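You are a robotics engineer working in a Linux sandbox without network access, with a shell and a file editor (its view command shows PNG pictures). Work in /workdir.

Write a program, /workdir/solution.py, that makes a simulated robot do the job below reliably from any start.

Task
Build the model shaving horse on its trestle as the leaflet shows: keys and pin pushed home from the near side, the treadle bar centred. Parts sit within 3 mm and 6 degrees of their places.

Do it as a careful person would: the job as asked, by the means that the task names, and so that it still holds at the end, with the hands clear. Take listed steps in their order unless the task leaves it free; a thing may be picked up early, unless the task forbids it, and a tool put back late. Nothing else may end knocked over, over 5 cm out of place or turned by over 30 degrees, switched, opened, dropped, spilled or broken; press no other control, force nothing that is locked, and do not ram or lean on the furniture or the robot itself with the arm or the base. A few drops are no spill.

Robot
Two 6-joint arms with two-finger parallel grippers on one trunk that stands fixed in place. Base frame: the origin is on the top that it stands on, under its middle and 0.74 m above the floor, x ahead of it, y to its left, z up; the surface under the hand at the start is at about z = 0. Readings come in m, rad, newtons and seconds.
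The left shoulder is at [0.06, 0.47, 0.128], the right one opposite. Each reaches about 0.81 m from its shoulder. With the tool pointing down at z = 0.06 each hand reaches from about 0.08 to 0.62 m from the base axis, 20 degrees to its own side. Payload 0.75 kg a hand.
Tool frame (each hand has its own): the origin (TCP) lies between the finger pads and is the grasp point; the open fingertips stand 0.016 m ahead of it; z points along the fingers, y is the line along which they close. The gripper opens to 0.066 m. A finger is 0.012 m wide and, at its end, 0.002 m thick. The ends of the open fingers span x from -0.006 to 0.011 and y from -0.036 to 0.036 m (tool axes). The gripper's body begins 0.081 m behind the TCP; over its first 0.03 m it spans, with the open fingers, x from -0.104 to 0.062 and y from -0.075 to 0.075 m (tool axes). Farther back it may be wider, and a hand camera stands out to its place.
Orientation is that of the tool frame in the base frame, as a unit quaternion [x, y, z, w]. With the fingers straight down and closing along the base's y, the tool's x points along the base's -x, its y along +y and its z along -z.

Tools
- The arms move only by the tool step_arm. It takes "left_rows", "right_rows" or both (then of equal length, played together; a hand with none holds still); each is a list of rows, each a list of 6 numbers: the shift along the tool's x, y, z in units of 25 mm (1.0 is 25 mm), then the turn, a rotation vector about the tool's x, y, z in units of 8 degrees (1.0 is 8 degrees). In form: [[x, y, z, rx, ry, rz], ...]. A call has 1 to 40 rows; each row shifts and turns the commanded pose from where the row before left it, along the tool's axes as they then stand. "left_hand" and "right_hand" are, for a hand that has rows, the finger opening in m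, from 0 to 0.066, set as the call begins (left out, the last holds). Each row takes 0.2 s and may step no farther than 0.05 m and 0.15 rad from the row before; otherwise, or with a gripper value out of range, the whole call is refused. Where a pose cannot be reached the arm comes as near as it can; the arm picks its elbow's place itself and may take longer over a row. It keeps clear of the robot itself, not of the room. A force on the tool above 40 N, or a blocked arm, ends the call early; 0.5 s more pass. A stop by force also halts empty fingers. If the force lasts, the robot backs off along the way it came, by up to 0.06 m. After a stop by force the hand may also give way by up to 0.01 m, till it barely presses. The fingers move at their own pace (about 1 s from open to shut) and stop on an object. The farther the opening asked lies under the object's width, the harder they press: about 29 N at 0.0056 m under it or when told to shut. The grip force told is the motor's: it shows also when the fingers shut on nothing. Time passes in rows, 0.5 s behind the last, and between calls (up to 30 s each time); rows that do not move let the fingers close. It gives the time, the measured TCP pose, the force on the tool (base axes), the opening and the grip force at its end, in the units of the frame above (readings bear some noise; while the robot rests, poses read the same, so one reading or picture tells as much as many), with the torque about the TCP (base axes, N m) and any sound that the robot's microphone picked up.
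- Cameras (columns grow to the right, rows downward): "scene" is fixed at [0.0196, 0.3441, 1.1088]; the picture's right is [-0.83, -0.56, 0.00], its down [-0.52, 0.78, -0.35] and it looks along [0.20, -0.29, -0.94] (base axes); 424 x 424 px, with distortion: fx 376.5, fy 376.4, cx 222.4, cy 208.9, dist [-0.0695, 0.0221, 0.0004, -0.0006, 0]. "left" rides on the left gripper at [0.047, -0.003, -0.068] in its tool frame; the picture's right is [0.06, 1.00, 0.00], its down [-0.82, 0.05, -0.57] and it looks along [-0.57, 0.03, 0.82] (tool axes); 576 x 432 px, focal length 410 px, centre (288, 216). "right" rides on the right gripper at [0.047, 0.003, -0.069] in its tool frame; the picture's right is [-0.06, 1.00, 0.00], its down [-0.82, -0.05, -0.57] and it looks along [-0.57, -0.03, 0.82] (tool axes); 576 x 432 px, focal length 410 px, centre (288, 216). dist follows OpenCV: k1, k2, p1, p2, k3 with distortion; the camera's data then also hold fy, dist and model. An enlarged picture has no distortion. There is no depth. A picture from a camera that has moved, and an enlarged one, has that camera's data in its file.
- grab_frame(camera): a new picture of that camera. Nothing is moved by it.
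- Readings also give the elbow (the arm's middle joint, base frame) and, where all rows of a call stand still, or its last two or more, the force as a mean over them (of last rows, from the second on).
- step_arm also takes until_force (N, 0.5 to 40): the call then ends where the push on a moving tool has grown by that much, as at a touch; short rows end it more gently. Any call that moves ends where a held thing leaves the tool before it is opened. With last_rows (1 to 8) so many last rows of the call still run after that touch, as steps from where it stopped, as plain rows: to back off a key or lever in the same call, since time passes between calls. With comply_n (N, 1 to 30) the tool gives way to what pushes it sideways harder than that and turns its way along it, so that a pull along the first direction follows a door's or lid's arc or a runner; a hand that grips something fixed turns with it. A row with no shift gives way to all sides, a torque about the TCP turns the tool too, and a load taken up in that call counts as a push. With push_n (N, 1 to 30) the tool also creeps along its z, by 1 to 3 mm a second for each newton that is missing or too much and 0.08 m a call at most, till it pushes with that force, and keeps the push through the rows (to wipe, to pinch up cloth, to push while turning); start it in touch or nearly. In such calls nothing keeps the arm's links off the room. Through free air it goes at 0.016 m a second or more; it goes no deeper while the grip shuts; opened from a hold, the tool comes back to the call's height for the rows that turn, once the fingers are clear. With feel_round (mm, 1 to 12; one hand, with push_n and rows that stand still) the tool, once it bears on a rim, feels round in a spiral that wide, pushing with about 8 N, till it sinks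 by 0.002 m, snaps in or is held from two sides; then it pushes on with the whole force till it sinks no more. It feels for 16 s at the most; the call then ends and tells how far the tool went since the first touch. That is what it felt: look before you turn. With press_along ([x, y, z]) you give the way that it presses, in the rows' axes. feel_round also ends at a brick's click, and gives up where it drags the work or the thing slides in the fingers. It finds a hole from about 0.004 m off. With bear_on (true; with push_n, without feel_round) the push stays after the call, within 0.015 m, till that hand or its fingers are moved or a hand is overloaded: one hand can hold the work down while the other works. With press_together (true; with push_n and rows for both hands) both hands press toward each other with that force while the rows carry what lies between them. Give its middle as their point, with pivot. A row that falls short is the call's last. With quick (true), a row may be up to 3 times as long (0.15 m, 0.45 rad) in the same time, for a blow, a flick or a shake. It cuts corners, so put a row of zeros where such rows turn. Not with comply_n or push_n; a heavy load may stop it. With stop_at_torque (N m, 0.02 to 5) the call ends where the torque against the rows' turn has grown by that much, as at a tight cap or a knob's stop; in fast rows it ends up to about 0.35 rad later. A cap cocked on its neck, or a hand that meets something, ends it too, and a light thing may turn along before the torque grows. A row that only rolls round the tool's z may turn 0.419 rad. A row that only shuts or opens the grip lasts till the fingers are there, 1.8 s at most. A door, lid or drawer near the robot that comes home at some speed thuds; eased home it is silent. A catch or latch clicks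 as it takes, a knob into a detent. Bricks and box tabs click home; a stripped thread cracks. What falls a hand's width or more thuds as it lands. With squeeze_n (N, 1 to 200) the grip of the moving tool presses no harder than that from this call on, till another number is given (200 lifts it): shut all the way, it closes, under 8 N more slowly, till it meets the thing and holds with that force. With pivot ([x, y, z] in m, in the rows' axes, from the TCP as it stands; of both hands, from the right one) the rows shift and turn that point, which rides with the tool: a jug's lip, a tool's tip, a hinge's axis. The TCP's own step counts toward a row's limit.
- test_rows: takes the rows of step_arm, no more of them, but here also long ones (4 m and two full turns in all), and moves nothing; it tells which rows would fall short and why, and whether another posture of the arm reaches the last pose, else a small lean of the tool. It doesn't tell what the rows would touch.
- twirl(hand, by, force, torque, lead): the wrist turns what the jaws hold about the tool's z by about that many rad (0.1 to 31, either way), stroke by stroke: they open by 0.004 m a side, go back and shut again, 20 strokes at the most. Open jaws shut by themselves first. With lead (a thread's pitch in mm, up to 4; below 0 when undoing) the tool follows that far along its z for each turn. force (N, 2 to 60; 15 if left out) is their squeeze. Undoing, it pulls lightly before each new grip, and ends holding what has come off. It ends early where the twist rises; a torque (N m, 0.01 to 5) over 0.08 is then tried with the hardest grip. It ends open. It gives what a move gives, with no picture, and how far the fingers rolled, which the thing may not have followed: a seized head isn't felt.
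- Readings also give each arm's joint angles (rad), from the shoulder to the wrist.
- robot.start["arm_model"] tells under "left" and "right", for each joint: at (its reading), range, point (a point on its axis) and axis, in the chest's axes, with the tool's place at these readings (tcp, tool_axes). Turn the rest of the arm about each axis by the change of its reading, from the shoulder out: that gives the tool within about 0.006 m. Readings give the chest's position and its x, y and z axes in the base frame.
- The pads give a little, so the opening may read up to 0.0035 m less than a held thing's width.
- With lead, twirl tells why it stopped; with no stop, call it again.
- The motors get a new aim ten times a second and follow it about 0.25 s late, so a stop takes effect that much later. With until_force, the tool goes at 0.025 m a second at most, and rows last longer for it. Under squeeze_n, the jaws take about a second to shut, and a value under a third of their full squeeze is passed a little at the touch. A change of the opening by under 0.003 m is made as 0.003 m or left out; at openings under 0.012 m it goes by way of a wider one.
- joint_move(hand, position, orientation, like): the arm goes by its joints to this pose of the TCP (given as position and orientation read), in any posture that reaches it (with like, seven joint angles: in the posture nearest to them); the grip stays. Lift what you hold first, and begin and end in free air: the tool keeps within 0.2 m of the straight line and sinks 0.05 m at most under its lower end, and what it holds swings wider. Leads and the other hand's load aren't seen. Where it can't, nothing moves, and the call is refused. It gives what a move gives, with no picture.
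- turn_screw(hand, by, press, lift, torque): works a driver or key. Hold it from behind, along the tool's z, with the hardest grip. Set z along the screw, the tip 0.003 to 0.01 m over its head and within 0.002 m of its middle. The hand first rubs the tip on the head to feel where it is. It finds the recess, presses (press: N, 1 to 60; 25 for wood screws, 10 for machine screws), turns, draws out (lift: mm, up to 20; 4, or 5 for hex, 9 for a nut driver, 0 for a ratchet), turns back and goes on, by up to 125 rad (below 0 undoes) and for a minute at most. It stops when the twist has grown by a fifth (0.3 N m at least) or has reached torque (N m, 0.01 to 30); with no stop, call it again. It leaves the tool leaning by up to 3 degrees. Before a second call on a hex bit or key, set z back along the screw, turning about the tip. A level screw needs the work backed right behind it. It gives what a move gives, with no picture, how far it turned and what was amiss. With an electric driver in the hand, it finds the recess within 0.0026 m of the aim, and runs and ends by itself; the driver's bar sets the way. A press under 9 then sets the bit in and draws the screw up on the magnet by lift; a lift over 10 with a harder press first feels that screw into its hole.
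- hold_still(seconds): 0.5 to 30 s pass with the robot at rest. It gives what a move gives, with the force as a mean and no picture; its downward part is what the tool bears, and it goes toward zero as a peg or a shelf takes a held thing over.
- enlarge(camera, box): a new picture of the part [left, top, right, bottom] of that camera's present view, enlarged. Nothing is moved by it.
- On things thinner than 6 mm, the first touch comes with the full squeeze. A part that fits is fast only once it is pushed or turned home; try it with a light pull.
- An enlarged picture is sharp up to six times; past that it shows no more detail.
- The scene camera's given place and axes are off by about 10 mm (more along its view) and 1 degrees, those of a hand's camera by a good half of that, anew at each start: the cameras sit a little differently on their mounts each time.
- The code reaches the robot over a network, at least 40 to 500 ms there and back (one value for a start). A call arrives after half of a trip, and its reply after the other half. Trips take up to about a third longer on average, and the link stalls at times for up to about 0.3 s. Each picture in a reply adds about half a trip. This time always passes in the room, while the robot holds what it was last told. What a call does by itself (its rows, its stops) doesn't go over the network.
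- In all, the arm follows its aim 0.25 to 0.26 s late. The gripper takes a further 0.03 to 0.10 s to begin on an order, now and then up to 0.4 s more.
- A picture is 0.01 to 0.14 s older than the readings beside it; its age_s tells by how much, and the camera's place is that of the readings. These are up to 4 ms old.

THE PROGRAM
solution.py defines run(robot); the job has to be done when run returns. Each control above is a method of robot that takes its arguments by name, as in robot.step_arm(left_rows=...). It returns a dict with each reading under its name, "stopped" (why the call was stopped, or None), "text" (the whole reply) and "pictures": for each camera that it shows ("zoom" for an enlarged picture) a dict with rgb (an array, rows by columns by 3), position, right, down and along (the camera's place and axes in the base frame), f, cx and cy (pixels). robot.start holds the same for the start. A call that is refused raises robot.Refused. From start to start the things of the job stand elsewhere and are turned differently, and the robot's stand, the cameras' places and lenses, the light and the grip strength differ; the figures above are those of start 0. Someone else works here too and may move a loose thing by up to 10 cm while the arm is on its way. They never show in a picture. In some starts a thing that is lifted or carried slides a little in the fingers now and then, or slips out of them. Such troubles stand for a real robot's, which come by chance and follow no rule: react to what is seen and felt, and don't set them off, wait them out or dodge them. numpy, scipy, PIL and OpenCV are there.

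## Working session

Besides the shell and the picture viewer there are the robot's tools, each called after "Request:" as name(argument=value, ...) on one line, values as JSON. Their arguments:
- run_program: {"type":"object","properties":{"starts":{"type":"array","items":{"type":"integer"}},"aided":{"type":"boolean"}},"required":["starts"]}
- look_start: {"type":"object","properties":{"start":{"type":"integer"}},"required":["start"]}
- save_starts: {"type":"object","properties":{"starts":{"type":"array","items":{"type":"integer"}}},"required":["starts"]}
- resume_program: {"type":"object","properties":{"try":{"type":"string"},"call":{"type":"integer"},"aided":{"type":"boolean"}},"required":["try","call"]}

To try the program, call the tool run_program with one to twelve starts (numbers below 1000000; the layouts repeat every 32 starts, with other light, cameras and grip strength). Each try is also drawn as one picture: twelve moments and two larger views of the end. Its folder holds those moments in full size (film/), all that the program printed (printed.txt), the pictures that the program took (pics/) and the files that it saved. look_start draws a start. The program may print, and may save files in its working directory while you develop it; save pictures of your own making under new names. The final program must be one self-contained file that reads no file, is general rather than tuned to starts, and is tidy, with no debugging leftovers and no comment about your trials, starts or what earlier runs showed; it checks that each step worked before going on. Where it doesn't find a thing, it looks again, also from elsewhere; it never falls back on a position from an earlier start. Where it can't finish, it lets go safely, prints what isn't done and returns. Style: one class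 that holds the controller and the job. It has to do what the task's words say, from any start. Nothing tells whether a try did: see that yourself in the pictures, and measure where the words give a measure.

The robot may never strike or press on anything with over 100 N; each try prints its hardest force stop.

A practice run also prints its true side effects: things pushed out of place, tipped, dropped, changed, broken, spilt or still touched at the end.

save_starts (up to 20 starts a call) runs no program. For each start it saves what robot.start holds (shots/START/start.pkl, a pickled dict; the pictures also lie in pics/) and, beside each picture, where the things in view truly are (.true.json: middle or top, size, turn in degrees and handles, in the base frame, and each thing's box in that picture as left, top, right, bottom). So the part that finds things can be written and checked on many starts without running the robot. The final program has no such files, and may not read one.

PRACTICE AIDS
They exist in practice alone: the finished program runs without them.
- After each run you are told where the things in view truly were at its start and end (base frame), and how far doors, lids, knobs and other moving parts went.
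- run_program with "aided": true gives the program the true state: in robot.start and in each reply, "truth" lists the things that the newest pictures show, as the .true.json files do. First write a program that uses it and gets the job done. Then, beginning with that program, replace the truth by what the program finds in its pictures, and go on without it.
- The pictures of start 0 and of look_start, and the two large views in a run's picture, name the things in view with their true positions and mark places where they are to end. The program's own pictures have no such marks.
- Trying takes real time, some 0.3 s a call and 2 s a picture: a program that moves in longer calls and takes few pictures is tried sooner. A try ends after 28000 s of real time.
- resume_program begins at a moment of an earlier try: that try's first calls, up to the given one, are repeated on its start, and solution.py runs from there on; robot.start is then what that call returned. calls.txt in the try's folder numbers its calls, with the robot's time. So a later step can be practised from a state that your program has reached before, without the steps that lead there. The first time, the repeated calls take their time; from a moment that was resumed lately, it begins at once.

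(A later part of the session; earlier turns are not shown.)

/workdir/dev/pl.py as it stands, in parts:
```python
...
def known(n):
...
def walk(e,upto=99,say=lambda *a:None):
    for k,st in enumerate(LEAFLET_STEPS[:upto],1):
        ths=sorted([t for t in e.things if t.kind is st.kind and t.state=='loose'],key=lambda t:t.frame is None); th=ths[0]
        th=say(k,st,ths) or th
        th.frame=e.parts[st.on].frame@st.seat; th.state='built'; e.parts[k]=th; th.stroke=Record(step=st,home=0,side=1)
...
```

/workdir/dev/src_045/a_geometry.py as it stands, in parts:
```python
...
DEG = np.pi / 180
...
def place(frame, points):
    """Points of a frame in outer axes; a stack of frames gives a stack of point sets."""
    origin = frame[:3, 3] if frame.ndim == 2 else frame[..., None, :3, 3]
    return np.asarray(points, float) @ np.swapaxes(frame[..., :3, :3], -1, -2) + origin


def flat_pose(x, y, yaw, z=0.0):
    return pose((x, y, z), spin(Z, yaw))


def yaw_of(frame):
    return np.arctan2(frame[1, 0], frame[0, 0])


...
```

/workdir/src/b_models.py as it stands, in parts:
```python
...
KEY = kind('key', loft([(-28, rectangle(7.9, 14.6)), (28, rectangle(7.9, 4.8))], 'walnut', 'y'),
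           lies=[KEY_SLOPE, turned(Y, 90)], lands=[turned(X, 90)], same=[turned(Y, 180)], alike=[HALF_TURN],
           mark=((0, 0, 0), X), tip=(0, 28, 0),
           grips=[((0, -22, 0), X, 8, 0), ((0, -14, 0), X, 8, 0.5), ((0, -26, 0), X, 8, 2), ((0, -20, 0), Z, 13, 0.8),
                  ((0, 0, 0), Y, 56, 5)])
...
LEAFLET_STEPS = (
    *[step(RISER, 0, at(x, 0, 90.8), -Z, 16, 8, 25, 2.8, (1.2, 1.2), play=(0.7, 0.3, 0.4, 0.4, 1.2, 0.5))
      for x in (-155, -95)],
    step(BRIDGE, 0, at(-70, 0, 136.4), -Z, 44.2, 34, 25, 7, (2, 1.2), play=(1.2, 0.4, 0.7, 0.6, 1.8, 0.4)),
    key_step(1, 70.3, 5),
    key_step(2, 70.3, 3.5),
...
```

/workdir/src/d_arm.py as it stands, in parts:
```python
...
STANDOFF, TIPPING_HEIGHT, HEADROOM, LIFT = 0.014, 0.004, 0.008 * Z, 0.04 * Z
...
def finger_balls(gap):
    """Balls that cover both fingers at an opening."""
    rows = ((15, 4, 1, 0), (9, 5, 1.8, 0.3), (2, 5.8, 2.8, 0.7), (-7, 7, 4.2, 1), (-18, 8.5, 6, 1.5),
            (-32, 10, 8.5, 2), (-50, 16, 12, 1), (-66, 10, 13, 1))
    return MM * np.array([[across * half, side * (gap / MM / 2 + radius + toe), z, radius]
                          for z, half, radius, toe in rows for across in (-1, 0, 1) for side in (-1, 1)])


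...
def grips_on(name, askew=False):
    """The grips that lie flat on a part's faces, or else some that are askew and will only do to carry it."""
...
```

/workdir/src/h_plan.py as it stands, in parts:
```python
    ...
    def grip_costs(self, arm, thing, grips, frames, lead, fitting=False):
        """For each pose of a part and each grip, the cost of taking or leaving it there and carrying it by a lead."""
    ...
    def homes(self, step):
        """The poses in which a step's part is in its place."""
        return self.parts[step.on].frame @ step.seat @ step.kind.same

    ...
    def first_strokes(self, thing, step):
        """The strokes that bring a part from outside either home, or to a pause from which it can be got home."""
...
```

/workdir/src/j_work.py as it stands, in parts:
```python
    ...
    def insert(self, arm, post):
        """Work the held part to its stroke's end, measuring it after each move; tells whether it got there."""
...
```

```bash
cd /workdir && cat dev/hook.py
```

```text
"""Dev harness: logs, saves overlays and checkpoints around the real solution code."""
import sys,os,io,glob,time,pickle,traceback
import numpy as np
def error(s,t,truth,G):
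    d=truth['things'] if isinstance(truth,dict) else truth
    T=[x for x in d if x['name']=='model trestle']
    if not T: return None
    a=np.radians(T[0]['yaw']); R=np.array([[np.cos(a),np.sin(a),0],[-np.sin(a),np.cos(a),0],[0,0,1]]); c=np.array(T[0]['centre'])*[1,1,0]
    est=G['place'](G['inverse'](s.trestle.frame)@t.frame,t.kind.model.middle)
    if abs((G['yaw_of'](s.trestle.frame)-a+np.pi)%(2*np.pi)-np.pi)>1.5: R=R*np.array([[-1],[-1],[1]])
    e=min((est-R@(np.array(x['centre'])-c) for x in d if t.kind.name.split()[-1] in x['name']),key=np.linalg.norm,default=None)
    return None if e is None else e*1000
def versus(s,t,truth,G):
    e=error(s,t,truth,G); return '' if e is None else f' ERR {e}'
def install(G,opts):
    B=G['HorseBuilder']; cv2=G['cv2']; MM=.001; DEG=np.pi/180
    np.set_printoptions(precision=1,suppress=True,linewidth=200)
    S=type('S',(),dict(n=opts.get('n0',0),t0=time.time(),depth=0,log=None,truth=[],k=0,last=None,views=0))
    def P(*a):
        if S.log is None: S.log=open('log.txt','w')
        print(f'[{S.n} {time.time()-S.t0:.0f}s]'+' '*S.depth,*a,file=S.log); S.log.flush()
    class Spy:
        def __init__(s,r): s._r=r; s.start=r.start; s.Refused=r.Refused
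        def __getattr__(s,n):
            def f(**k):
                if time.time()-S.t0>opts.get('tmax',2400) or os.path.exists('/tmp/kill'): raise KeyboardInterrupt
                try: r=getattr(s._r,n)(**k); S.n+=1
                except s.Refused as e: S.n+=1; P('REFUSED',n,str(e)[:200]); raise
                if r.get('truth'): S.truth=r['truth']
                if r.get('stopped'): P('STOP',r['stopped'])
                for l in r.get('text','').split('\n'):
                    if any(w in l for w in('reach','leant','sound','heard','microphone')): P('TEXT',l[:220])
                return r
            return f
    def overlay(view,items,others=()):
        im=view.rgb.copy()
        for i,(m,f) in enumerate(items):
            e=G['visible_edges'](view,m,f,[x for j,x in enumerate(items) if j!=i]+list(others),pitch=3)
            q=np.round(e.pixels).astype(int); im[q[:,1],q[:,0]]=(0,255,255) if i==len(items)-1 else (255,0,255)
        return im
    bf=G['best_fit']
    def best_fit(views,bodies,others=(),*a,**k):
        r=bf(views,bodies,others,*a,**k); S.last=r; S.args=(views,bodies,others); return r
    G['best_fit']=best_fit
    def shot(name):
        r=S.last; views,bodies,others=S.args; os.makedirs('ov',exist_ok=True); S.k+=1
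        ims=[overlay(G['changed'](v,frame=G['moved'](v.frame,*v.freedoms)),[(b.model,v.creep@f if b.held else f) for b,f in zip(bodies,r.frames)],others) for v in views]
        h=max(i.shape[0] for i in ims); ims=[np.pad(i,((0,h-i.shape[0]),(0,0),(0,0))) for i in ims]
        cv2.imwrite(f'ov/{S.k:03d}_{name}.jpg',np.concatenate(ims,1)[...,::-1],[1,92]); return f'#{S.k}'
    me=G['mouth_excess']
    def mouth(view,face):
        r=me(view,face); P(f'MOUTH {r/MM:.2f} eye {view.frame[:3,3]} face {face[:3,3]}',shot('mouth'))
        pickle.dump(dict(rgb=view.rgb,frame=view.frame,focal=view.focal,centre=view.centre,size=view.size,face=face,truth=S.truth),open(f'mouth{S.n}.pkl','wb')); return r
    G['mouth_excess']=mouth
    ft=G['fit']
    def fit(views,bodies,others=(),*a,**k):
        r=ft(views,bodies,others,*a,**k); S.lastfit=(r,(views,bodies,others)); return r
    G['fit']=fit
    def fshot(s,t,vs):
        o=s.solids([t]); b=[G['body'](t.kind.model,t.frame,G['freedom'](t.frame[:3,3],1e-5,1e-5))]; r=ft(vs,b,o,spread=0.9)
        S.last=r; S.args=(vs,b,o); return shot('dep')+f' sh {r.share:.2f} hits {r.hits[:,0].round()}'
    def mshot(s,r,p,t,vs):
        if t.state!='held' and r: return None
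        S.last,S.args=S.lastfit; L=S.last
        return f'{shot("all")} sh {L.share:.2f}/{L.shares[-1]:.2f} hits {L.hits[:,-1].round()}{L.hits[:,:-1].sum(1).round()} arm {tw(p[vs[0].arm.name][0],s.tool(vs[0].arm))}'+(f' grip {tw(p[vs[0].arm.name][1],vs[0].arm.grip)} creep {np.linalg.norm(G["twist_between"](vs[0].tool,S.args[0][-1].creep@vs[0].tool)[:3])/MM:.1f}' if vs[0].arm.load else '')
    def tw(a,b): t=G['twist_between'](a,b); return f'{t[:3]/MM}{t[3:]/DEG}'
    def brief(x):
        if hasattr(x,'drawn'): return x.name[0].upper()
        if hasattr(x,'state'): return f'{x.kind.name}:{x.state}'+('' if x.frame is None else f'@{x.frame[:3,3]*100}')
        if isinstance(x,(int,float,str,np.floating)): return f'{x:.4g}' if not isinstance(x,str) else x
        return ''
    def wrap(name,after=None,enter=False):
        f=getattr(B,name)
        def g(self,*a,**k):
            if enter: P('>',name,*[b for b in map(brief,a) if b])
            pre={x.name:(self.tool(x),getattr(x,'grip',None)) for x in self.arms}
            S.depth+=enter; t=time.time()
            try: r=f(self,*a,**k)
            finally: S.depth-=enter
            m=after(self,r,pre,*a) if after else ''
            if m is not None: P('<' if enter else '-',name,r if isinstance(r,(bool,np.bool_)) else '',m,f'({time.time()-t:.0f}s)' if time.time()-t>6 else '')
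            return r
        setattr(B,name,g)
    for n in('explore','search','inspect','pick','put_down','insert','release','build'): wrap(n,enter=True)
    wrap('check',lambda s,r,p,t,*a:f'{brief(t)} depth {t.depth/MM:.1f}')
    for n in('pinch','examine','drag'): wrap(n,enter=True)
    wrap('plan_drag',lambda s,r,p,t:f'{brief(r.arm)} cost {r.cost:.1f} shift {r.shift*100} at {(t.frame@r.tool)[:3,3]*100} z {(t.frame@r.tool)[:3,2]}')
    wrap('find_trestle',lambda s,r,p:f'{shot("tre")} sh {S.last.share:.2f} {s.trestle.frame[:2,3]*100} {G["yaw_of"](s.trestle.frame)/DEG:.1f}')
    wrap('squeeze',lambda s,r,p,a:f'gap {a.gap/MM:.1f}')
    wrap('find_depth',lambda s,r,p,t,vs:f'{fshot(s,t,vs)} depth {t.depth/MM:.1f}')
    wrap('find',lambda s,r,p,t,*v:brief(t)); wrap('well_held',lambda s,r,p,a,*x:None if r and G['gap_between'](G['inverse'](a.grip),a.planned)[0]<.003 else tw(a.planned,G['inverse'](a.grip)))
    wrap('travel',lambda s,r,p,a,*x:None if r else brief(a))
    wrap('watch',lambda s,r,p,a,*x:None if r else brief(a))
    wrap('look_on',lambda s,r,p,a,t,f,ps:'NONE' if r is None else f'eyes '+' '.join(str(((G["tool_at"](s.other(a).chain,q)@s.other(a).mount)[:3,3]-f)*100) for q in r.stands))
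    wrap('learn_arms',lambda s,r,p,*a:f'{s.trestle.frame[:2,3]*100} {G["yaw_of"](s.trestle.frame)/DEG:.1f}')
    wrap('find_walls',lambda s,r,p,*a:f'{s.walls*100}')
    wrap('locate',lambda s,r,p,t,v,f:f'{shot("loc")} sh {r.share:.2f} there {r.there} m {r.merit:.0f} d {tw(f,r.frames[0])} arm {tw(v.tool,G["moved"](v.tool,*r.view.freedoms))}')
    wrap('fit_grip',lambda s,r,p,a,v,*x:None if r[1]<0.1 and S.last.share>.5 else f'sh {S.last.share:.2f} gain {r[1]:.2f} gap {a.gap*1000:.1f} {tw(a.grip,r[0])}'+shot("grip"))
    wrap('measure',mshot)
    wrap('glide',lambda s,r,p,a,t,*x:f'{brief(a)} by {(t[:3,3]-p[a.name][0][:3,3])/MM} left {tw(s.tool(a),t)}')
    wrap('wiggle',lambda s,r,p,a,t,*x:f'{brief(a)} r {x[1]/MM:.1f} left {tw(s.tool(a),t)}')
    wrap('approach',lambda s,r,p,a,t,*x:f'{brief(a)} left {tw(s.tool(a),t)}')
    def prog(s,r,p,t):
        w=s.on_way(t.stroke,r[0]); K=s.trestle.frame[:3,:3].T
        return f'depth {r[0]/MM:.1f} off {K@(G["place"](t.frame,t.kind.tip)-G["place"](w,t.kind.tip))/MM} ang {K@G["twist_between"](w,t.frame)[3:]/DEG}{versus(s,t,S.truth,G)}'
    wrap('progress',prog)
    def plan(s,r,p,t,*a):
        if not np.isfinite(r.cost): return brief(t)+' NONE'
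        T=t.frame@r.grip.tools[0]
        return f'{brief(t)} {brief(r.arm)} cost {r.cost:.1f} at {r.grip.tools[0][:3,3]/MM} z {T[:3,2]} w {r.grip.widths[0]/MM:.0f} '+(f'side {r.stroke.side} end {r.stroke.end/MM:.0f}' if r.stroke else 'relay')
    wrap('plan',plan); wrap('plan_onward',plan)
    fo=B.follow; S.moves=[]; num=os.getcwd().split('start')[-1]; num=int(num) if num.isdigit() else 0; S.rng=np.random.default_rng(num); S.drops=opts.get('ndrop',3)*(num in opts.get('drop',()))
    def follow(self,arm,postures,*a,**k):
        j0=arm.joints
        if arm.load and sys._getframe(1).f_code.co_name=='travel' and S.drops and S.rng.random()<opts.get('pdrop',0.12):
            S.drops-=1; n=S.rng.integers(1,len(postures)+1); fo(self,arm,postures[:n],None,0)
            P('FORCED DROP',arm.load.kind.name,(self.tool(arm)@arm.grip)[:3,3]*100); fo(self,arm,[],0.066,3); fo(self,arm,[],0.0,8); return False
        r=fo(self,arm,postures,*a,**k)
        S.moves.append(dict(n=S.n,arm=arm.name,by=sys._getframe(1).f_code.co_name,j0=j0,j=arm.joints,aim=arm.aim,way=arm.way,cmd=arm.aim-self.lag(arm,arm.aim),slack=arm.slack,load=arm.load.kind.name if arm.load else '',depth=getattr(arm.load,'depth',0),stop=not r,path=np.array(postures)[-6:]))
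        return r
    B.follow=follow
    kinds={k.name:k for k in G['KIT']}
    class Pk(pickle.Pickler):
        def persistent_id(s,o):
            if isinstance(o,G['Record']) and hasattr(o,'rests'): return o.name
    class Un(pickle.Unpickler):
        def persistent_load(s,n): return kinds[n]
    def dump(name):
        f=getattr(B,name)
        def g(self,*a):
            strip=lambda x: G['changed'](x,tone=None) if hasattr(x,'tone') else [strip(y) for y in x] if isinstance(x,list) else x
            os.makedirs('cor',exist_ok=True)
            Pk(open(f'cor/{S.n:04d}_{name}.pkl','wb')).dump(({k:v for k,v in vars(self).items() if k!='robot'},[strip(x) for x in a],S.truth))
            return f(self,*a)
        setattr(B,name,g)
    if opts.get('cor'): dump('measure'); dump('locate')
    fl=B.find_leaflet
    def find_leaflet(self,views):
        self.robot.hold_still(seconds=0.5); d={k:v for k,v in vars(self).items() if k!='robot'}
        Pk(open('views.pkl','wb')).dump((d,[G['changed'](v,tone=None) for v in views],S.truth)); return fl(self,views)
    B.find_leaflet=find_leaflet
    adv=B.advance
    def advance(self,number):
        step=G['LEAFLET_STEPS'][number-1]
        S.n0=S.n; self.robot.hold_still(seconds=0.5)
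        if S.truth: pickle.dump(S.truth,open(f'truth{S.n}.pkl','wb'))
        Pk(open(f'state{S.n}.pkl','wb')).dump({k:v for k,v in vars(self).items() if k!='robot'}); P('=== checkpoint',S.n,step.kind.name)
        if os.path.exists('/tmp/stop') or number>opts.get('upto',99) or sum(t.failures for t in self.things)>opts.get('fails',5): raise KeyboardInterrupt
        return adv(self,number)
    B.advance=advance
    def run(robot):
        spy=Spy(robot); os.environ['OMP_NUM_THREADS']='1'; cv2.setNumThreads(1)
        try:
            if opts.get('state'):
                e=B.__new__(B); vars(e).update(Un(open(opts['state'],'rb')).load()); e.robot=spy
                pics=Un(open(os.path.dirname(opts['state'])+'/start.pkl','rb')).load(); spy.start=pics
                pickle.dump(pics,open('start.pkl','wb'))
                B.explore=lambda s:True
                for t in e.things: t.pinches=getattr(t,'pinches',0); t.not_at=getattr(t,'not_at',[]); t.relays=getattr(t,'relays',0)
                for a in e.arms: a.troubles=getattr(a,'troubles',[])
                if 'built' in vars(e):
                    old=vars(e).pop('built'); e.trestle.state='built'; e.parts=old+[None]*(13-len(old))
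                    for t in old[1:]: t.stroke=G['Record'](side=1,home=0,end=0.0); t.depth=0.0
                for t,st in zip(e.parts[1:],G['LEAFLET_STEPS']):
                    if t is not None and getattr(t,'stroke',None): t.stroke.step=st
            else:
                pickle.dump(robot.start,open('start.pkl','wb')); e=B(spy)
            if 'main' in opts: opts['main'](e,P,S)
            else: e.run()
        except KeyboardInterrupt: P('stopped')
        except Exception: P(traceback.format_exc()); print('CRASH')
        P('END'); pickle.dump(S.moves,open('moves.pkl','wb'))
    G['run']=run; G['Un']=Un; S.G=G
```

```bash
cd /workdir && cat > /tmp/q2.py <<'E'
import sys; sys.path.insert(0,'/workdir/dev')
from pl import *
np.set_printoptions(precision=2,suppress=True)
e=known(31); walk(e,9); st=LEAFLET_STEPS[9]
print('trestle',e.trestle.frame[:3,3],yaw_of(e.trestle.frame)/DEG)
th=[t for t in e.things if t.kind is KEY and t.state=='loose'][0]
th.frame=flat_pose(0.452,-0.467,61*DEG)@KEY.rests[0]
fin=e.first_strokes(th,st); g=grips_on('key')
for s in fin:
    print(s.arm.name,s.end)
    for w in np.unique(g.widths):
        c=np.where(g.widths==w,s.costs,np.inf); o=np.argsort(c)[:3]
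        for i in o:
            if np.isfinite(c[i]): print('    w',w*1000,'cost',round(c[i],1),'at',g.tools[i][:3,3]*1000,'z(kit)',g.tools[i][:3,2],'x',g.tools[i][:3,0],'home',s.homes[i],'n',np.isfinite(c).sum())
for a in e.arms:
    t=e.grip_costs(a,th,g,th.frame[None],LIFT)[0]
    print(a.name,[(w*1000,round(t[g.widths==w].min(),1),int(np.isfinite(t[g.widths==w]).sum())) for w in np.unique(g.widths)])
E
OMP_NUM_THREADS=1 timeout 300 python3 /tmp/q2.py; cat runs/046_start410655/printed.txt | head
```

```text
trestle [ 0.42  0.04 -0.  ] 79.0
left 0.0
right 0.0
left 0.009000000000000001
right 0.009000000000000001
left 0.015
    w 8.0 cost 8.6 at [  0.   -18.5    6.06] z(kit) [ 0.   -0.5  -0.87] x [ 0.   -0.87  0.5 ] home 0 n 6
    w 8.0 cost 8.6 at [  0.   -18.5   -6.06] z(kit) [ 0.   -0.5   0.87] x [ 0.   -0.87 -0.5 ] home 1 n 6
    w 8.0 cost 10.8 at [  0.   -19.61   8.33] z(kit) [ 0.   -0.61 -0.79] x [ 0.   -0.79  0.61] home 0 n 6
    w 13.000000000000002 cost 12.1 at [-10.14 -22.72   0.  ] z(kit) [0.97 0.26 0.  ] x [-0.26  0.97  0.  ] home 1 n 4
    w 13.000000000000002 cost 12.1 at [ 10.14 -22.72   0.  ] z(kit) [-0.97  0.26  0.  ] x [0.26 0.97 0.  ] home 0 n 4
    w 13.000000000000002 cost 12.4 at [-12.56 -23.36   0.  ] z(kit) [0.97 0.26 0.  ] x [-0.26  0.97  0.  ] home 1 n 4
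right 0.015
    w 13.000000000000002 cost 9.2 at [  9.09 -25.25   0.  ] z(kit) [-0.87  0.5   0.  ] x [0.5  0.87 0.  ] home 1 n 14
    w 13.000000000000002 cost 9.2 at [ -9.09 -25.25   0.  ] z(kit) [0.87 0.5  0.  ] x [-0.5   0.87  0.  ] home 0 n 14
    w 13.000000000000002 cost 9.5 at [ 11.26 -26.5    0.  ] z(kit) [-0.87  0.5   0.  ] x [0.5  0.87 0.  ] home 1 n 14
left [(np.float64(8.0), np.float64(inf), 0), (np.float64(13.000000000000002), np.float64(inf), 0), (np.float64(56.0), np.float64(inf), 0)]
right [(np.float64(8.0), np.float64(0.4), 153), (np.float64(13.000000000000002), np.float64(inf), 0), (np.float64(56.0), np.float64(inf), 0)]
Not in place: key, seat, pad.
```

```bash
cd /workdir && sed -n 1,208p src/d_arm.py | grep -v '^$' | sed -n 1,40p; grep -n "def pinched" -A22 src/d_arm.py; grep -n "def finger_balls" -A12 src/d_arm.py; cat > /tmp/q3.py <<'E'
import sys; sys.path.insert(0,'/workdir/dev')
from pl import *
np.set_printoptions(precision=1,suppress=True)
g=grips_on('key'); m=g.widths>0.05
print(m.sum())
for t in g.tools[m]:
    a=KEY.rests[0]@t; b=KEY.rests[1]@t
    if t[1,1]>0 and (a[2,2]<-0.3 or b[2,2]<-0.3): print((t[:3,3]*1000), t[:3,2]*10, 'low', [round(float((place(x,finger_balls(0.066)[:,:3])[:,2]-finger_balls(0.066)[:,3]).min()*1000),1) for x in (a,b)])
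E
OMP_NUM_THREADS=1 timeout 300 python3 /tmp/q3.py | head -70
```

```text
# ---------------------------------------------------------------- the arms
HANDS = ('left', 'right')
JOINT_SLOTS = [0, 1, 3, 4, 5, 6]
JOINT_LIMITS = np.array([[-1.08, -1.0, 0.4, -2.6, 0.25, -2.95], [1.315, 1.16, 2.8, 2.6, 2.16, 2.95]])
WAIST_STOP = np.r_[1.33, np.full(5, np.inf)]
RUN_UP = np.array([0.006, 0.008, 0.007, 0.008, 0.008, 0.008])
NO_CREEP = np.array([0.45, 0.3, 0.43, 0.4, 0.4, 0.5])
UPPER_ARM, FOREARM, HAND_LENGTH = np.array([0.05955, 0.0, 0.3]), 0.3, 0.19974
WRIST_TO_TOOL = np.array([[0.0, 0, 1], [0, 1, 0], [-1, 0, 0]])
WIDE_OPEN, FINGER_TIP = 0.066, 0.016
NEAR_RIGHT_CORNER = (-0.04, -0.61)
SURVEY_PLACES = ((0.3, 0.4), (0.53, 0.42), (0.53, 0.14), (0.33, 0.0), (0.14, 0.15), (0.08, 0.28), (0.22, 0.27))
# Dip, distance, swing, roll and sideways aim of the views of the trestle that each arm is calibrated with.
TRESTLE_VIEWS = ((80, 0.33, 0, 0, 0.08), (50, 0.38, 30, 40, 0.08), (50, 0.38, -30, -40, 0),
                 (90, 0.3, 0, 70, -0.03), (70, 0.3, 0, -70, 0.05), (35, 0.45, 0, 0, 0))
CAMERA_ROLLS = np.arange(-150, 181, 30) * DEG
GLANCES = np.array([*turned(X, [0, 16]), *turned(Y, [-21, 21])])
WINDOW, HOVER, PINCH_GAP, TRACKED = 0.055, 0.0025, 0.0325, 0.25
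STANDOFF, TIPPING_HEIGHT, HEADROOM, LIFT = 0.014, 0.004, 0.008 * Z, 0.04 * Z
# Balls (x, y, z and radius) that cover the upper arm, the forearm and the hand without its fingers.
UPPER_BALLS = MM * np.array([[0, 0, 120, 32], [0, 0, 180, 32], [0, 0, 240, 35], [5, 0, 295, 42], [60, 0, 300, 48]])
FORE_BALLS = MM * np.array([[x, 0, 0, 46] for x in (50, 85, 120, 160, 200, 250, 300)])
HAND_BALLS = MM * np.array([[0, y, -85, 24] for y in range(-60, 61, 20)] + [
    [-8, 0, -115, 36], [50, 0, -82, 15], [32, 0, -85, 8], [-88, -8, -120, 31], [-88, 8, -120, 31],
    [-52, 0, -126, 18], [-5, 0, -155, 40]])
BODY_BALLS = len(UPPER_BALLS) + len(FORE_BALLS) + len(HAND_BALLS)
def read_tool(reply, hand):
    return pose(reply[f'{hand}_position'], Rotation.from_quat(reply[f'{hand}_orientation']).as_matrix())
def link_frames(chain, joints):
    """Poses of the turret, upper arm, forearm, rolled forearm, wrist and tool."""
    angles = np.moveaxis(joints + chain.offsets, -1, 0)
    links = [pose(rotation=spin(Z, chain.side * angles[0])), pose(rotation=spin(Y, angles[1])),
             pose(UPPER_ARM, spin(Y, angles[2] - np.pi / 2)), pose(rotation=spin(X, chain.side * angles[3])),
             pose(X * FOREARM, spin(Y, angles[4])),
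             pose(X * HAND_LENGTH, spin(X, chain.side * angles[5]) @ WRIST_TO_TOOL) @ chain.flange]
    return list(itertools.accumulate(links, np.matmul, initial=chain.base))[1:]
def tool_at(chain, joints):
    return link_frames(chain, joints)[-1]
def tool_rates(chain, joints):
    """The tool's twist for a unit turn of each joint, as columns."""
203:def pinched(kind, tools, spans, depth):
204-    """Whether both pads, so far apart, still bear on a part at some depth behind their ends."""
205-    toes = place(tools, [[0, 0, FINGER_TIP - depth]]) + tools[:, None, :3, 1] * spans[:, None, None] * [[-0.49], [0.49]]
206-    return np.all(box_distances([box(*ends) for ends in kind.model.bounds], toes) < 0, 1)
207-
208-
209-@functools.cache
210-def grips_on(name, askew=False):
211-    """The grips that lie flat on a part's faces, or else some that are askew and will only do to carry it."""
212-    kind = next(each for each in KIT if each.name == name)
213-    boxes, random, grips = [box(*ends) for ends in kind.model.bounds], np.random.default_rng(2), []
214-    for (point, axis, width, cost), side in itertools.product(kind.grips, (1, -1)):
215-        angles, backs = np.reshape(np.meshgrid(np.arange(0, 360, 7.5) * DEG, np.array([0, 7, 10.5, 13]) * MM), (2, -1))
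216-        angles, backs = (np.tile(values, 60 if askew else 1) for values in (angles, backs))
217-        spreads = [[[15 * DEG]], [[0.2 * kind.model.radius]]]
218-        skews, slides = askew * random.normal(0, spreads, (2, len(angles), 3)) * (1 - axis)
219-        along = spin(axis, angles) @ np.roll(axis, 1)
220-        across = np.broadcast_to(side * axis, along.shape)
221-        axes = Rotation.from_rotvec(skews).as_matrix() @ np.stack([np.cross(across, along), across, along], -1)
222-        tools = pose(np.multiply(point, MM) + slides - axes[..., 2] * backs[:, None], axes)
223-        slant = length(skews, axis=1)
224-        widths = np.round((width + 10 * np.sin(slant)) / np.cos(slant)) * MM
225-        keep = pinched(kind, tools, width * MM / np.cos(slant), 3 * MM)
90:def finger_balls(gap):
91-    """Balls that cover both fingers at an opening."""
92-    rows = ((15, 4, 1, 0), (9, 5, 1.8, 0.3), (2, 5.8, 2.8, 0.7), (-7, 7, 4.2, 1), (-18, 8.5, 6, 1.5),
93-            (-32, 10, 8.5, 2), (-50, 16, 12, 1), (-66, 10, 13, 1))
94-    return MM * np.array([[across * half, side * (gap / MM / 2 + radius + toe), z, radius]
95-                          for z, half, radius, toe in rows for across in (-1, 0, 1) for side in (-1, 1)])
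96-
97-
98-def arm_balls(chain, joints, tool_balls):
99-    """Centres and radii of the balls on an arm: the upper arm's first, the tool's last."""
100-    frames = link_frames(chain, joints)
101-    sets = [(frames[1], UPPER_BALLS), (frames[2], FORE_BALLS), (frames[5], tool_balls)]
102-    return (np.concatenate([place(frame, balls[:, :3]) for frame, balls in sets], -2),
236
[-2.7  0.  -6.5] [3.8 0.  9.2] low [-83.3, -3.8]
[-3.5  0.  -6.1] [5.  0.  8.7] low [-80.2, -4.5]
[-4.3  0.  -5.6] [6.1 0.  7.9] low [-76.0, -5.1]
[-4.3  0.   5.6] [ 6.1  0.  -7.9] low [-7.9, -5.1]
[-3.5  0.   6.1] [ 5.   0.  -8.7] low [-8.0, -4.5]
[-2.7  0.   6.5] [ 3.8  0.  -9.2] low [-8.0, -3.8]
[-1.8  0.   6.8] [ 2.6  0.  -9.7] low [-7.9, -8.8]
[-0.9  0.   6.9] [ 1.3  0.  -9.9] low [-7.6, -16.5]
[-0.  0.  7.] [  0.   0. -10.] low [-7.1, -24.0]
[0.9 0.  6.9] [-1.3  0.  -9.9] low [-7.6, -31.4]
[1.8 0.  6.8] [-2.6  0.  -9.7] low [-7.9, -38.3]
[2.7 0.  6.5] [-3.8  0.  -9.2] low [-8.0, -46.2]
[3.5 0.  6.1] [-5.   0.  -8.7] low [-8.0, -54.2]
[4.3 0.  5.6] [-6.1  0.  -7.9] low [-7.9, -61.4]
[-4.   0.  -9.7] [3.8 0.  9.2] low [-86.5, -2.5]
[-5.2  0.  -9.1] [5.  0.  8.7] low [-83.2, -2.8]
[-6.4  0.  -8.3] [6.1 0.  7.9] low [-78.8, -3.0]
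[-7.4  0.  -7.4] [7.1 0.  7.1] low [-73.2, -3.1]
[-8.3  0.  -6.4] [7.9 0.  6.1] low [-66.6, -3.1]
[-9.1  0.  -5.3] [8.7 0.  5. ] low [-59.0, -2.9]
[-9.7  0.  -4. ] [9.2 0.  3.8] low [-50.6, -2.7]
[-10.1   0.   -2.7] [9.7 0.  2.6] low [-42.2, -2.4]
[-10.4   0.   -1.4] [9.9 0.  1.3] low [-34.8, -2.0]
[-10.5   0.   -0. ] [10.  0.  0.] low [-27.1, -1.6]
[-10.4   0.    1.4] [ 9.9  0.  -1.3] low [-19.1, -2.0]
[-10.1   0.    2.7] [ 9.7  0.  -2.6] low [-11.0, -2.4]
[-9.7  0.   4. ] [ 9.2  0.  -3.8] low [-4.5, -2.7]
[-9.1  0.   5.2] [ 8.7  0.  -5. ] low [-4.8, -2.9]
[-8.3  0.   6.4] [ 7.9  0.  -6.1] low [-5.0, -3.1]
[-7.4  0.   7.4] [ 7.1  0.  -7.1] low [-5.1, -3.1]
[-6.4  0.   8.3] [ 6.1  0.  -7.9] low [-5.1, -3.0]
[-5.2  0.   9.1] [ 5.   0.  -8.7] low [-5.0, -2.8]
[-4.   0.   9.7] [ 3.8  0.  -9.2] low [-4.8, -2.5]
[-2.7  0.  10.1] [ 2.6  0.  -9.7] low [-4.5, -7.8]
[-1.4  0.  10.4] [ 1.3  0.  -9.9] low [-4.1, -16.0]
[-0.   0.  10.5] [  0.   0. -10.] low [-3.6, -24.0]
[ 1.4  0.  10.4] [-1.3  0.  -9.9] low [-4.1, -31.8]
[ 2.7  0.  10.1] [-2.6  0.  -9.7] low [-4.5, -39.2]
[4.  0.  9.7] [-3.8  0.  -9.2] low [-4.8, -47.6]
[5.3 0.  9.1] [-5.   0.  -8.7] low [-5.0, -56.0]
[6.4 0.  8.3] [-6.1  0.  -7.9] low [-5.1, -63.6]
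[7.4 0.  7.4] [-7.1  0.  -7.1] low [-5.1, -70.2]
[8.3 0.  6.4] [-7.9  0.  -6.1] low [-5.0, -75.8]
[9.1 0.  5.3] [-8.7  0.  -5. ] low [-4.8, -80.3]
[9.7 0.  4. ] [-9.2  0.  -3.8] low [-4.5, -83.6]
[ -5.   0. -12.] [3.8 0.  9.2] low [-88.8, -1.5]
[ -6.5   0.  -11.3] [5.  0.  8.7] low [-85.4, -1.5]
[ -7.9   0.  -10.3] [6.1 0.  7.9] low [-80.8, -1.4]
[-9.2  0.  -9.2] [7.1 0.  7.1] low [-75.0, -1.3]
[-10.3   0.   -7.9] [7.9 0.  6.1] low [-68.1, -1.1]
[-11.3   0.   -6.5] [8.7 0.  5. ] low [-60.2, -0.8]
[-12.   0.  -5.] [9.2 0.  3.8] low [-51.6, -0.4]
[-12.6   0.   -3.4] [9.7 0.  2.6] low [-42.8, -0.0]
[-12.9   0.   -1.7] [9.9 0.  1.3] low [-35.2, 0.4]
[-13.   0.  -0.] [10.  0.  0.] low [-27.1, 1.0]
[-12.9   0.    1.7] [ 9.9  0.  -1.3] low [-18.8, 0.4]
[-12.6   0.    3.4] [ 9.7  0.  -2.6] low [-10.3, -0.0]
[-12.   0.   5.] [ 9.2  0.  -3.8] low [-3.6, -0.4]
[-11.3   0.    6.5] [ 8.7  0.  -5. ] low [-3.6, -0.8]
[-10.3   0.    7.9] [ 7.9  0.  -6.1] low [-3.5, -1.1]
[-9.2  0.   9.2] [ 7.1  0.  -7.1] low [-3.4, -1.3]
[-7.9  0.  10.3] [ 6.1  0.  -7.9] low [-3.1, -1.4]
[-6.5  0.  11.3] [ 5.   0.  -8.7] low [-2.8, -1.5]
[-5.  0. 12.] [ 3.8  0.  -9.2] low [-2.5, -1.5]
[-3.4  0.  12.6] [ 2.6  0.  -9.7] low [-2.1, -7.2]
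[-1.7  0.  12.9] [ 1.3  0.  -9.9] low [-1.6, -15.7]
[-0.  0. 13.] [  0.   0. -10.] low [-1.1, -24.0]
[ 1.7  0.  12.9] [-1.3  0.  -9.9] low [-1.6, -32.1]
[ 3.4  0.  12.6] [-2.6  0.  -9.7] low [-2.1, -39.8]
```

```bash
cd /workdir && grep -n "def " src/g_survey.py && sed -n '/def resting_poses/,/def explore/p' src/g_survey.py | head -190
```

```text
4:    def find_mount(self, arm, views):
15:    def sight_trestle(view, frame, count):
25:    def calibrate(self, sightings):
30:        def misses(values):
45:    def find_walls(self, views):
54:    def solids(self, without=()):
60:    def resting_poses(self, kind, point, odd=False):
69:    def clearest(self, thing, views, frame, count):
75:    def identify(self, thing, views, frame):
90:    def signs(self, views, thing, without=()):
95:    def find_leaflet(self, views):
101:    def learn_arms(self, views, close_views):
119:    def find(self, thing, views, lenient=False):
149:    def survey(self, arm, places):
153:    def tour(self, scatter=0.0):
162:    def explore(self):
189:    def find_kit(self, views):
198:    def find_trestle(self):
220:    def nearest_arm(self, point):
223:    def search(self, thing):
234:    def locate_alikes(self, thing, view, frame):
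239:    def inspect(self, thing):
263:    def read_mark(self, arm, thing):
    def resting_poses(self, kind, point, odd=False):
        """The ways, odd ones too if wished, in which a thing can rest at a point, on the table or on a holder."""
        height = 0.0
        for holder in self.standing():
            beyond = np.abs(place(inverse(holder.frame), point)) - holder.kind.model.corners.max(0)
            if kind.name in holder.kind.holds and beyond[:2].max() < 10 * MM:
                height = holder.kind.floor
        return [shifted(rest, np.r_[point[:2], height]) for rest in kind.rests + odd * kind.odd_rests]

    def clearest(self, thing, views, frame, count):
        """The numbers of the views that show most of a thing at a pose."""
        others = self.solids([thing])
        sizes = [len(visible_edges(view, thing.kind.model, frame, others).points) for view in views]
        return [k for k in np.argsort(sizes)[::-1][:count] if sizes[k] >= 0.4 * max(sizes)]

    def identify(self, thing, views, frame):
        """Fit a thing, and the poses of it that look alike, to some views."""
        model, others = thing.kind.model, self.solids([thing])
        best = None
        for tilt, count in ((2 * DEG, 1), (15 * DEG, 3)):
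            for start in look_alikes(thing.kind, frame):
                views = [changed(view, freedoms=[lens_freedom(view, 1 * MM, 0.15 * DEG)]) for view in views]
                loose = resting_freedom(model, start, 3 * MM, 4 * DEG, 1 * MM + 0.5 * tilt * model.radius, tilt)
                result = best_fit(views, [body(model, start, loose)], others, count=count)
                if best is None or result.merit > best.merit * (1 + tilt):
                    best = result
            if best.shares[0] > 0.62 or not thing.kind.grips:
                break
        return best

    def signs(self, views, thing, without=()):
        """The evidence for a thing in views, where nothing else that is known, but for some things, is in the way."""
        limits = np.array([NEAR_RIGHT_CORNER, self.walls + (9 if thing.kind is LEAFLET else -2 * MM)])
        return [evidence(view, thing.kind.model, self.solids([thing, *without]), limits) for view in views]

    def find_leaflet(self, views):
        frame = cover_colour(views, self.signs(views, self.things[1]), LEAFLET.model, self.random)
        frame = frame if frame[0, 1] > 0 else frame @ HALF_TURN
        loose = resting_freedom(LEAFLET.model, frame, 6 * MM, 1.5 * DEG)
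        self.things[1].frame = best_fit(views, [body(LEAFLET.model, frame, loose)], self.solids()).frames[0]

    def learn_arms(self, views, close_views):
        """Calibrate both arms against the trestle, which is known only roughly; tells whether that worked."""
        ways = look_alikes(TRESTLE, self.trestle.frame)
        trials = [[self.sight_trestle(view, frame, 5) for view in close_views] for frame in ways]
        best = np.argmax([sum(each.hits * each.share ** 2 for each in trial) for trial in trials])
        self.trestle.frame, sightings = ways[best], trials[best]
        for count in (3, 1, 0):
            sightings = [each for each in sightings if each.share > 0.7 and each.hits > 150]
            while sightings:
                misses = length(self.calibrate(sightings).reshape(-1, 6), axis=1)
                if misses.max() < 5:
                    break
                del sightings[misses.argmax()]
            if count:
                sightings = [self.sight_trestle(self.placed(view), self.trestle.frame, count)
                             for view in views + close_views]
        return all(sum(each.view.arm is arm for each in sightings) >= 4 for arm in self.arms)

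    def find(self, thing, views, lenient=False):
        """Search views for a thing whose place is not known; tells whether it was found.

        Slender things are borne out less well than bulky ones, and places that have proved wrong count for less.
        """
        kind, guesses = thing.kind, []
        signs = self.signs(views, thing)
        if kind is LEVER:
            guesses += [(1.0, holder.frame @ at(x, 0, 8))
                        for holder in self.standing() if holder.kind is BLOCK for x in (-60, 60)]
        for view, sign in zip(views, signs):
            for point in patches_of(view, sign, kind) if view.frame[2, 2] < -0.85 else ():
                guesses += [best_outline(view, sign, kind.model, frame, kind.model.radius)
                            for frame in self.resting_poses(kind, point, lenient)]
        best, tried = 0.2 if lenient or kind.name in SLENDER else 0.42, []
        for score, frame in sorted(guesses, key=lambda guess: -guess[0]):
            if score < 0.1 or len(tried) == 5 or any(gap_between(frame, other)[0] < 5 * MM for other in tried):
                continue
            if box_distances(self.fixtures(), place(frame, kind.model.middle)) < 0:
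                continue
            tried.append(frame)
            chosen = self.clearest(thing, views, frame, 3)
            result = self.identify(thing, [views[k] for k in chosen], frame)
            colour = agreement([(views[k], signs[k]) for k in chosen], kind.model, result.frames[0])
            merit = result.shares[0] * (score + colour) / 2
            merit *= 0.7 ** sum(gap_between(result.frames[0], wrong)[0] < 25 * MM for wrong in thing.not_at)
            if merit > best:
                best, thing.frame = merit, result.frames[0]
        return thing.frame is not None

    def survey(self, arm, places):
        """Views straight down on some places of the table."""
        return [self.look(arm) for x, y in places if self.watch(arm, np.array([x, y, 0]), 80 * DEG, 0.42)]

    def tour(self, scatter=0.0):
        """Views of the whole table."""
        views = []
        for arm in self.arms:
            places = np.multiply(SURVEY_PLACES, [1, -arm.side])
            views += self.survey(arm, places + self.random.normal(0, scatter, places.shape))
            self.park(arm)
        return views

    def explore(self):
```

```bash
cd /workdir && sed -n '/def search/,$p' src/g_survey.py; cat dev/ed.py
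```

```text
    def search(self, thing):
        """Look for a thing round where it was, and then all over the table; tells whether it was found."""
        last, thing.frame, thing.state = thing.frame, None, 'loose'
        if last is not None:
            arm = self.nearest_arm(last[:3, 3])
            self.park(self.other(arm))
            if self.find(thing, self.survey(arm, last[:2, 3] + [[0, 0.04], [0, -0.04]])):
                return True
            self.park(arm)
        return self.find(thing, self.tour(0.03)) or self.find(thing, self.tour(0.06), True)

    def locate_alikes(self, thing, view, frame):
        """The fits of a part near a pose, and near one that looks alike, to a view; the better one first."""
        results = [self.locate(thing, view, each) for each in look_alikes(thing.kind, frame)]
        return sorted(results, key=lambda each: -each.merit)

    def inspect(self, thing):
        """Measure a loose part from close by and see which way round it is; tells whether it is still there."""
        kind = thing.kind
        middle = place(thing.frame, kind.model.middle)
        arm = self.nearest_arm(middle)
        self.park(self.other(arm))
        if not self.watch(arm, middle, 65 * DEG, 0.2 + kind.model.radius, subject=thing):
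            return True
        view = self.look(arm, middle, 1.3 * kind.model.radius + 20 * MM)
        results = self.locate_alikes(thing, view, thing.frame)
        if results[0].share < 0.65 and len(kind.rests) > 1:
            sign = self.signs([view], thing)[0]
            others = [self.locate_alikes(thing, view, best_outline(view, sign, kind.model, rest, 8 * MM)[1])
                      for rest in self.resting_poses(kind, middle)]
            results = max([results, *others],
                          key=lambda each: each[0].there * each[0].merit * (1 + 0.15 * (each is results)))
        if not results[0].there:
            thing.not_at.append(thing.frame)
            return False
        thing.frame = results[0].frames[0]
        if kind.mark and (kind is not KEY or results[1].merit > 0.7 * results[0].merit):
            self.read_mark(arm, thing)
        return True

    def read_mark(self, arm, thing):
        """See which way round a part is: a key by its taper, a tenon by the side on which its hole is countersunk."""
        kind, mark = thing.kind, at(*thing.kind.mark[0])
        point, axis = (thing.frame @ mark)[:3, 3], thing.frame[:3, :3] @ kind.mark[1]
        swing = np.arctan2(axis[1], axis[0]) - self.heading(arm, point)
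        dip = (30 if abs(axis[2]) < 0.7 else 70) * DEG
        if not self.watch(arm, point, dip, 0.19, [swing, swing + np.pi], subject=thing):
            return
        view, frames = self.look(arm, point, 30 * MM), look_alikes(kind, thing.frame)
        results = [best_fit([view], [body(kind.model, frame, freedom(point, 3 * MM, 1.5 * DEG))], self.solids([thing]))
                   for frame in frames]
        best = np.argmax([result.merit for result in results])
        if kind is not KEY:
            facing = int(place(inverse(frames[0]), view.frame[:3, 3])[1] > 0)
            face = results[best].frames[0] @ mark @ at(y=-7 if best == facing else 7)
            best = facing if mouth_excess(view, face) > 1.7 * MM else 1 - facing
        thing.frame = frames[best]
import os
def _p(path): return '/workdir/'+path if '/' in path or '.' in path else f'/workdir/src/{path}.py'
def sub(path,old,new):
    path=_p(path); s=open(path).read(); assert s.count(old)==1,(path,old[:50],s.count(old)); open(path,'w').write(s.replace(old,new))
def between(path,a,b,new):
    path=_p(path); s=open(path).read(); i=s.index(a); j=s.index(b,i) if b else len(s); open(path,'w').write(s[:i]+new+s[j:])
```

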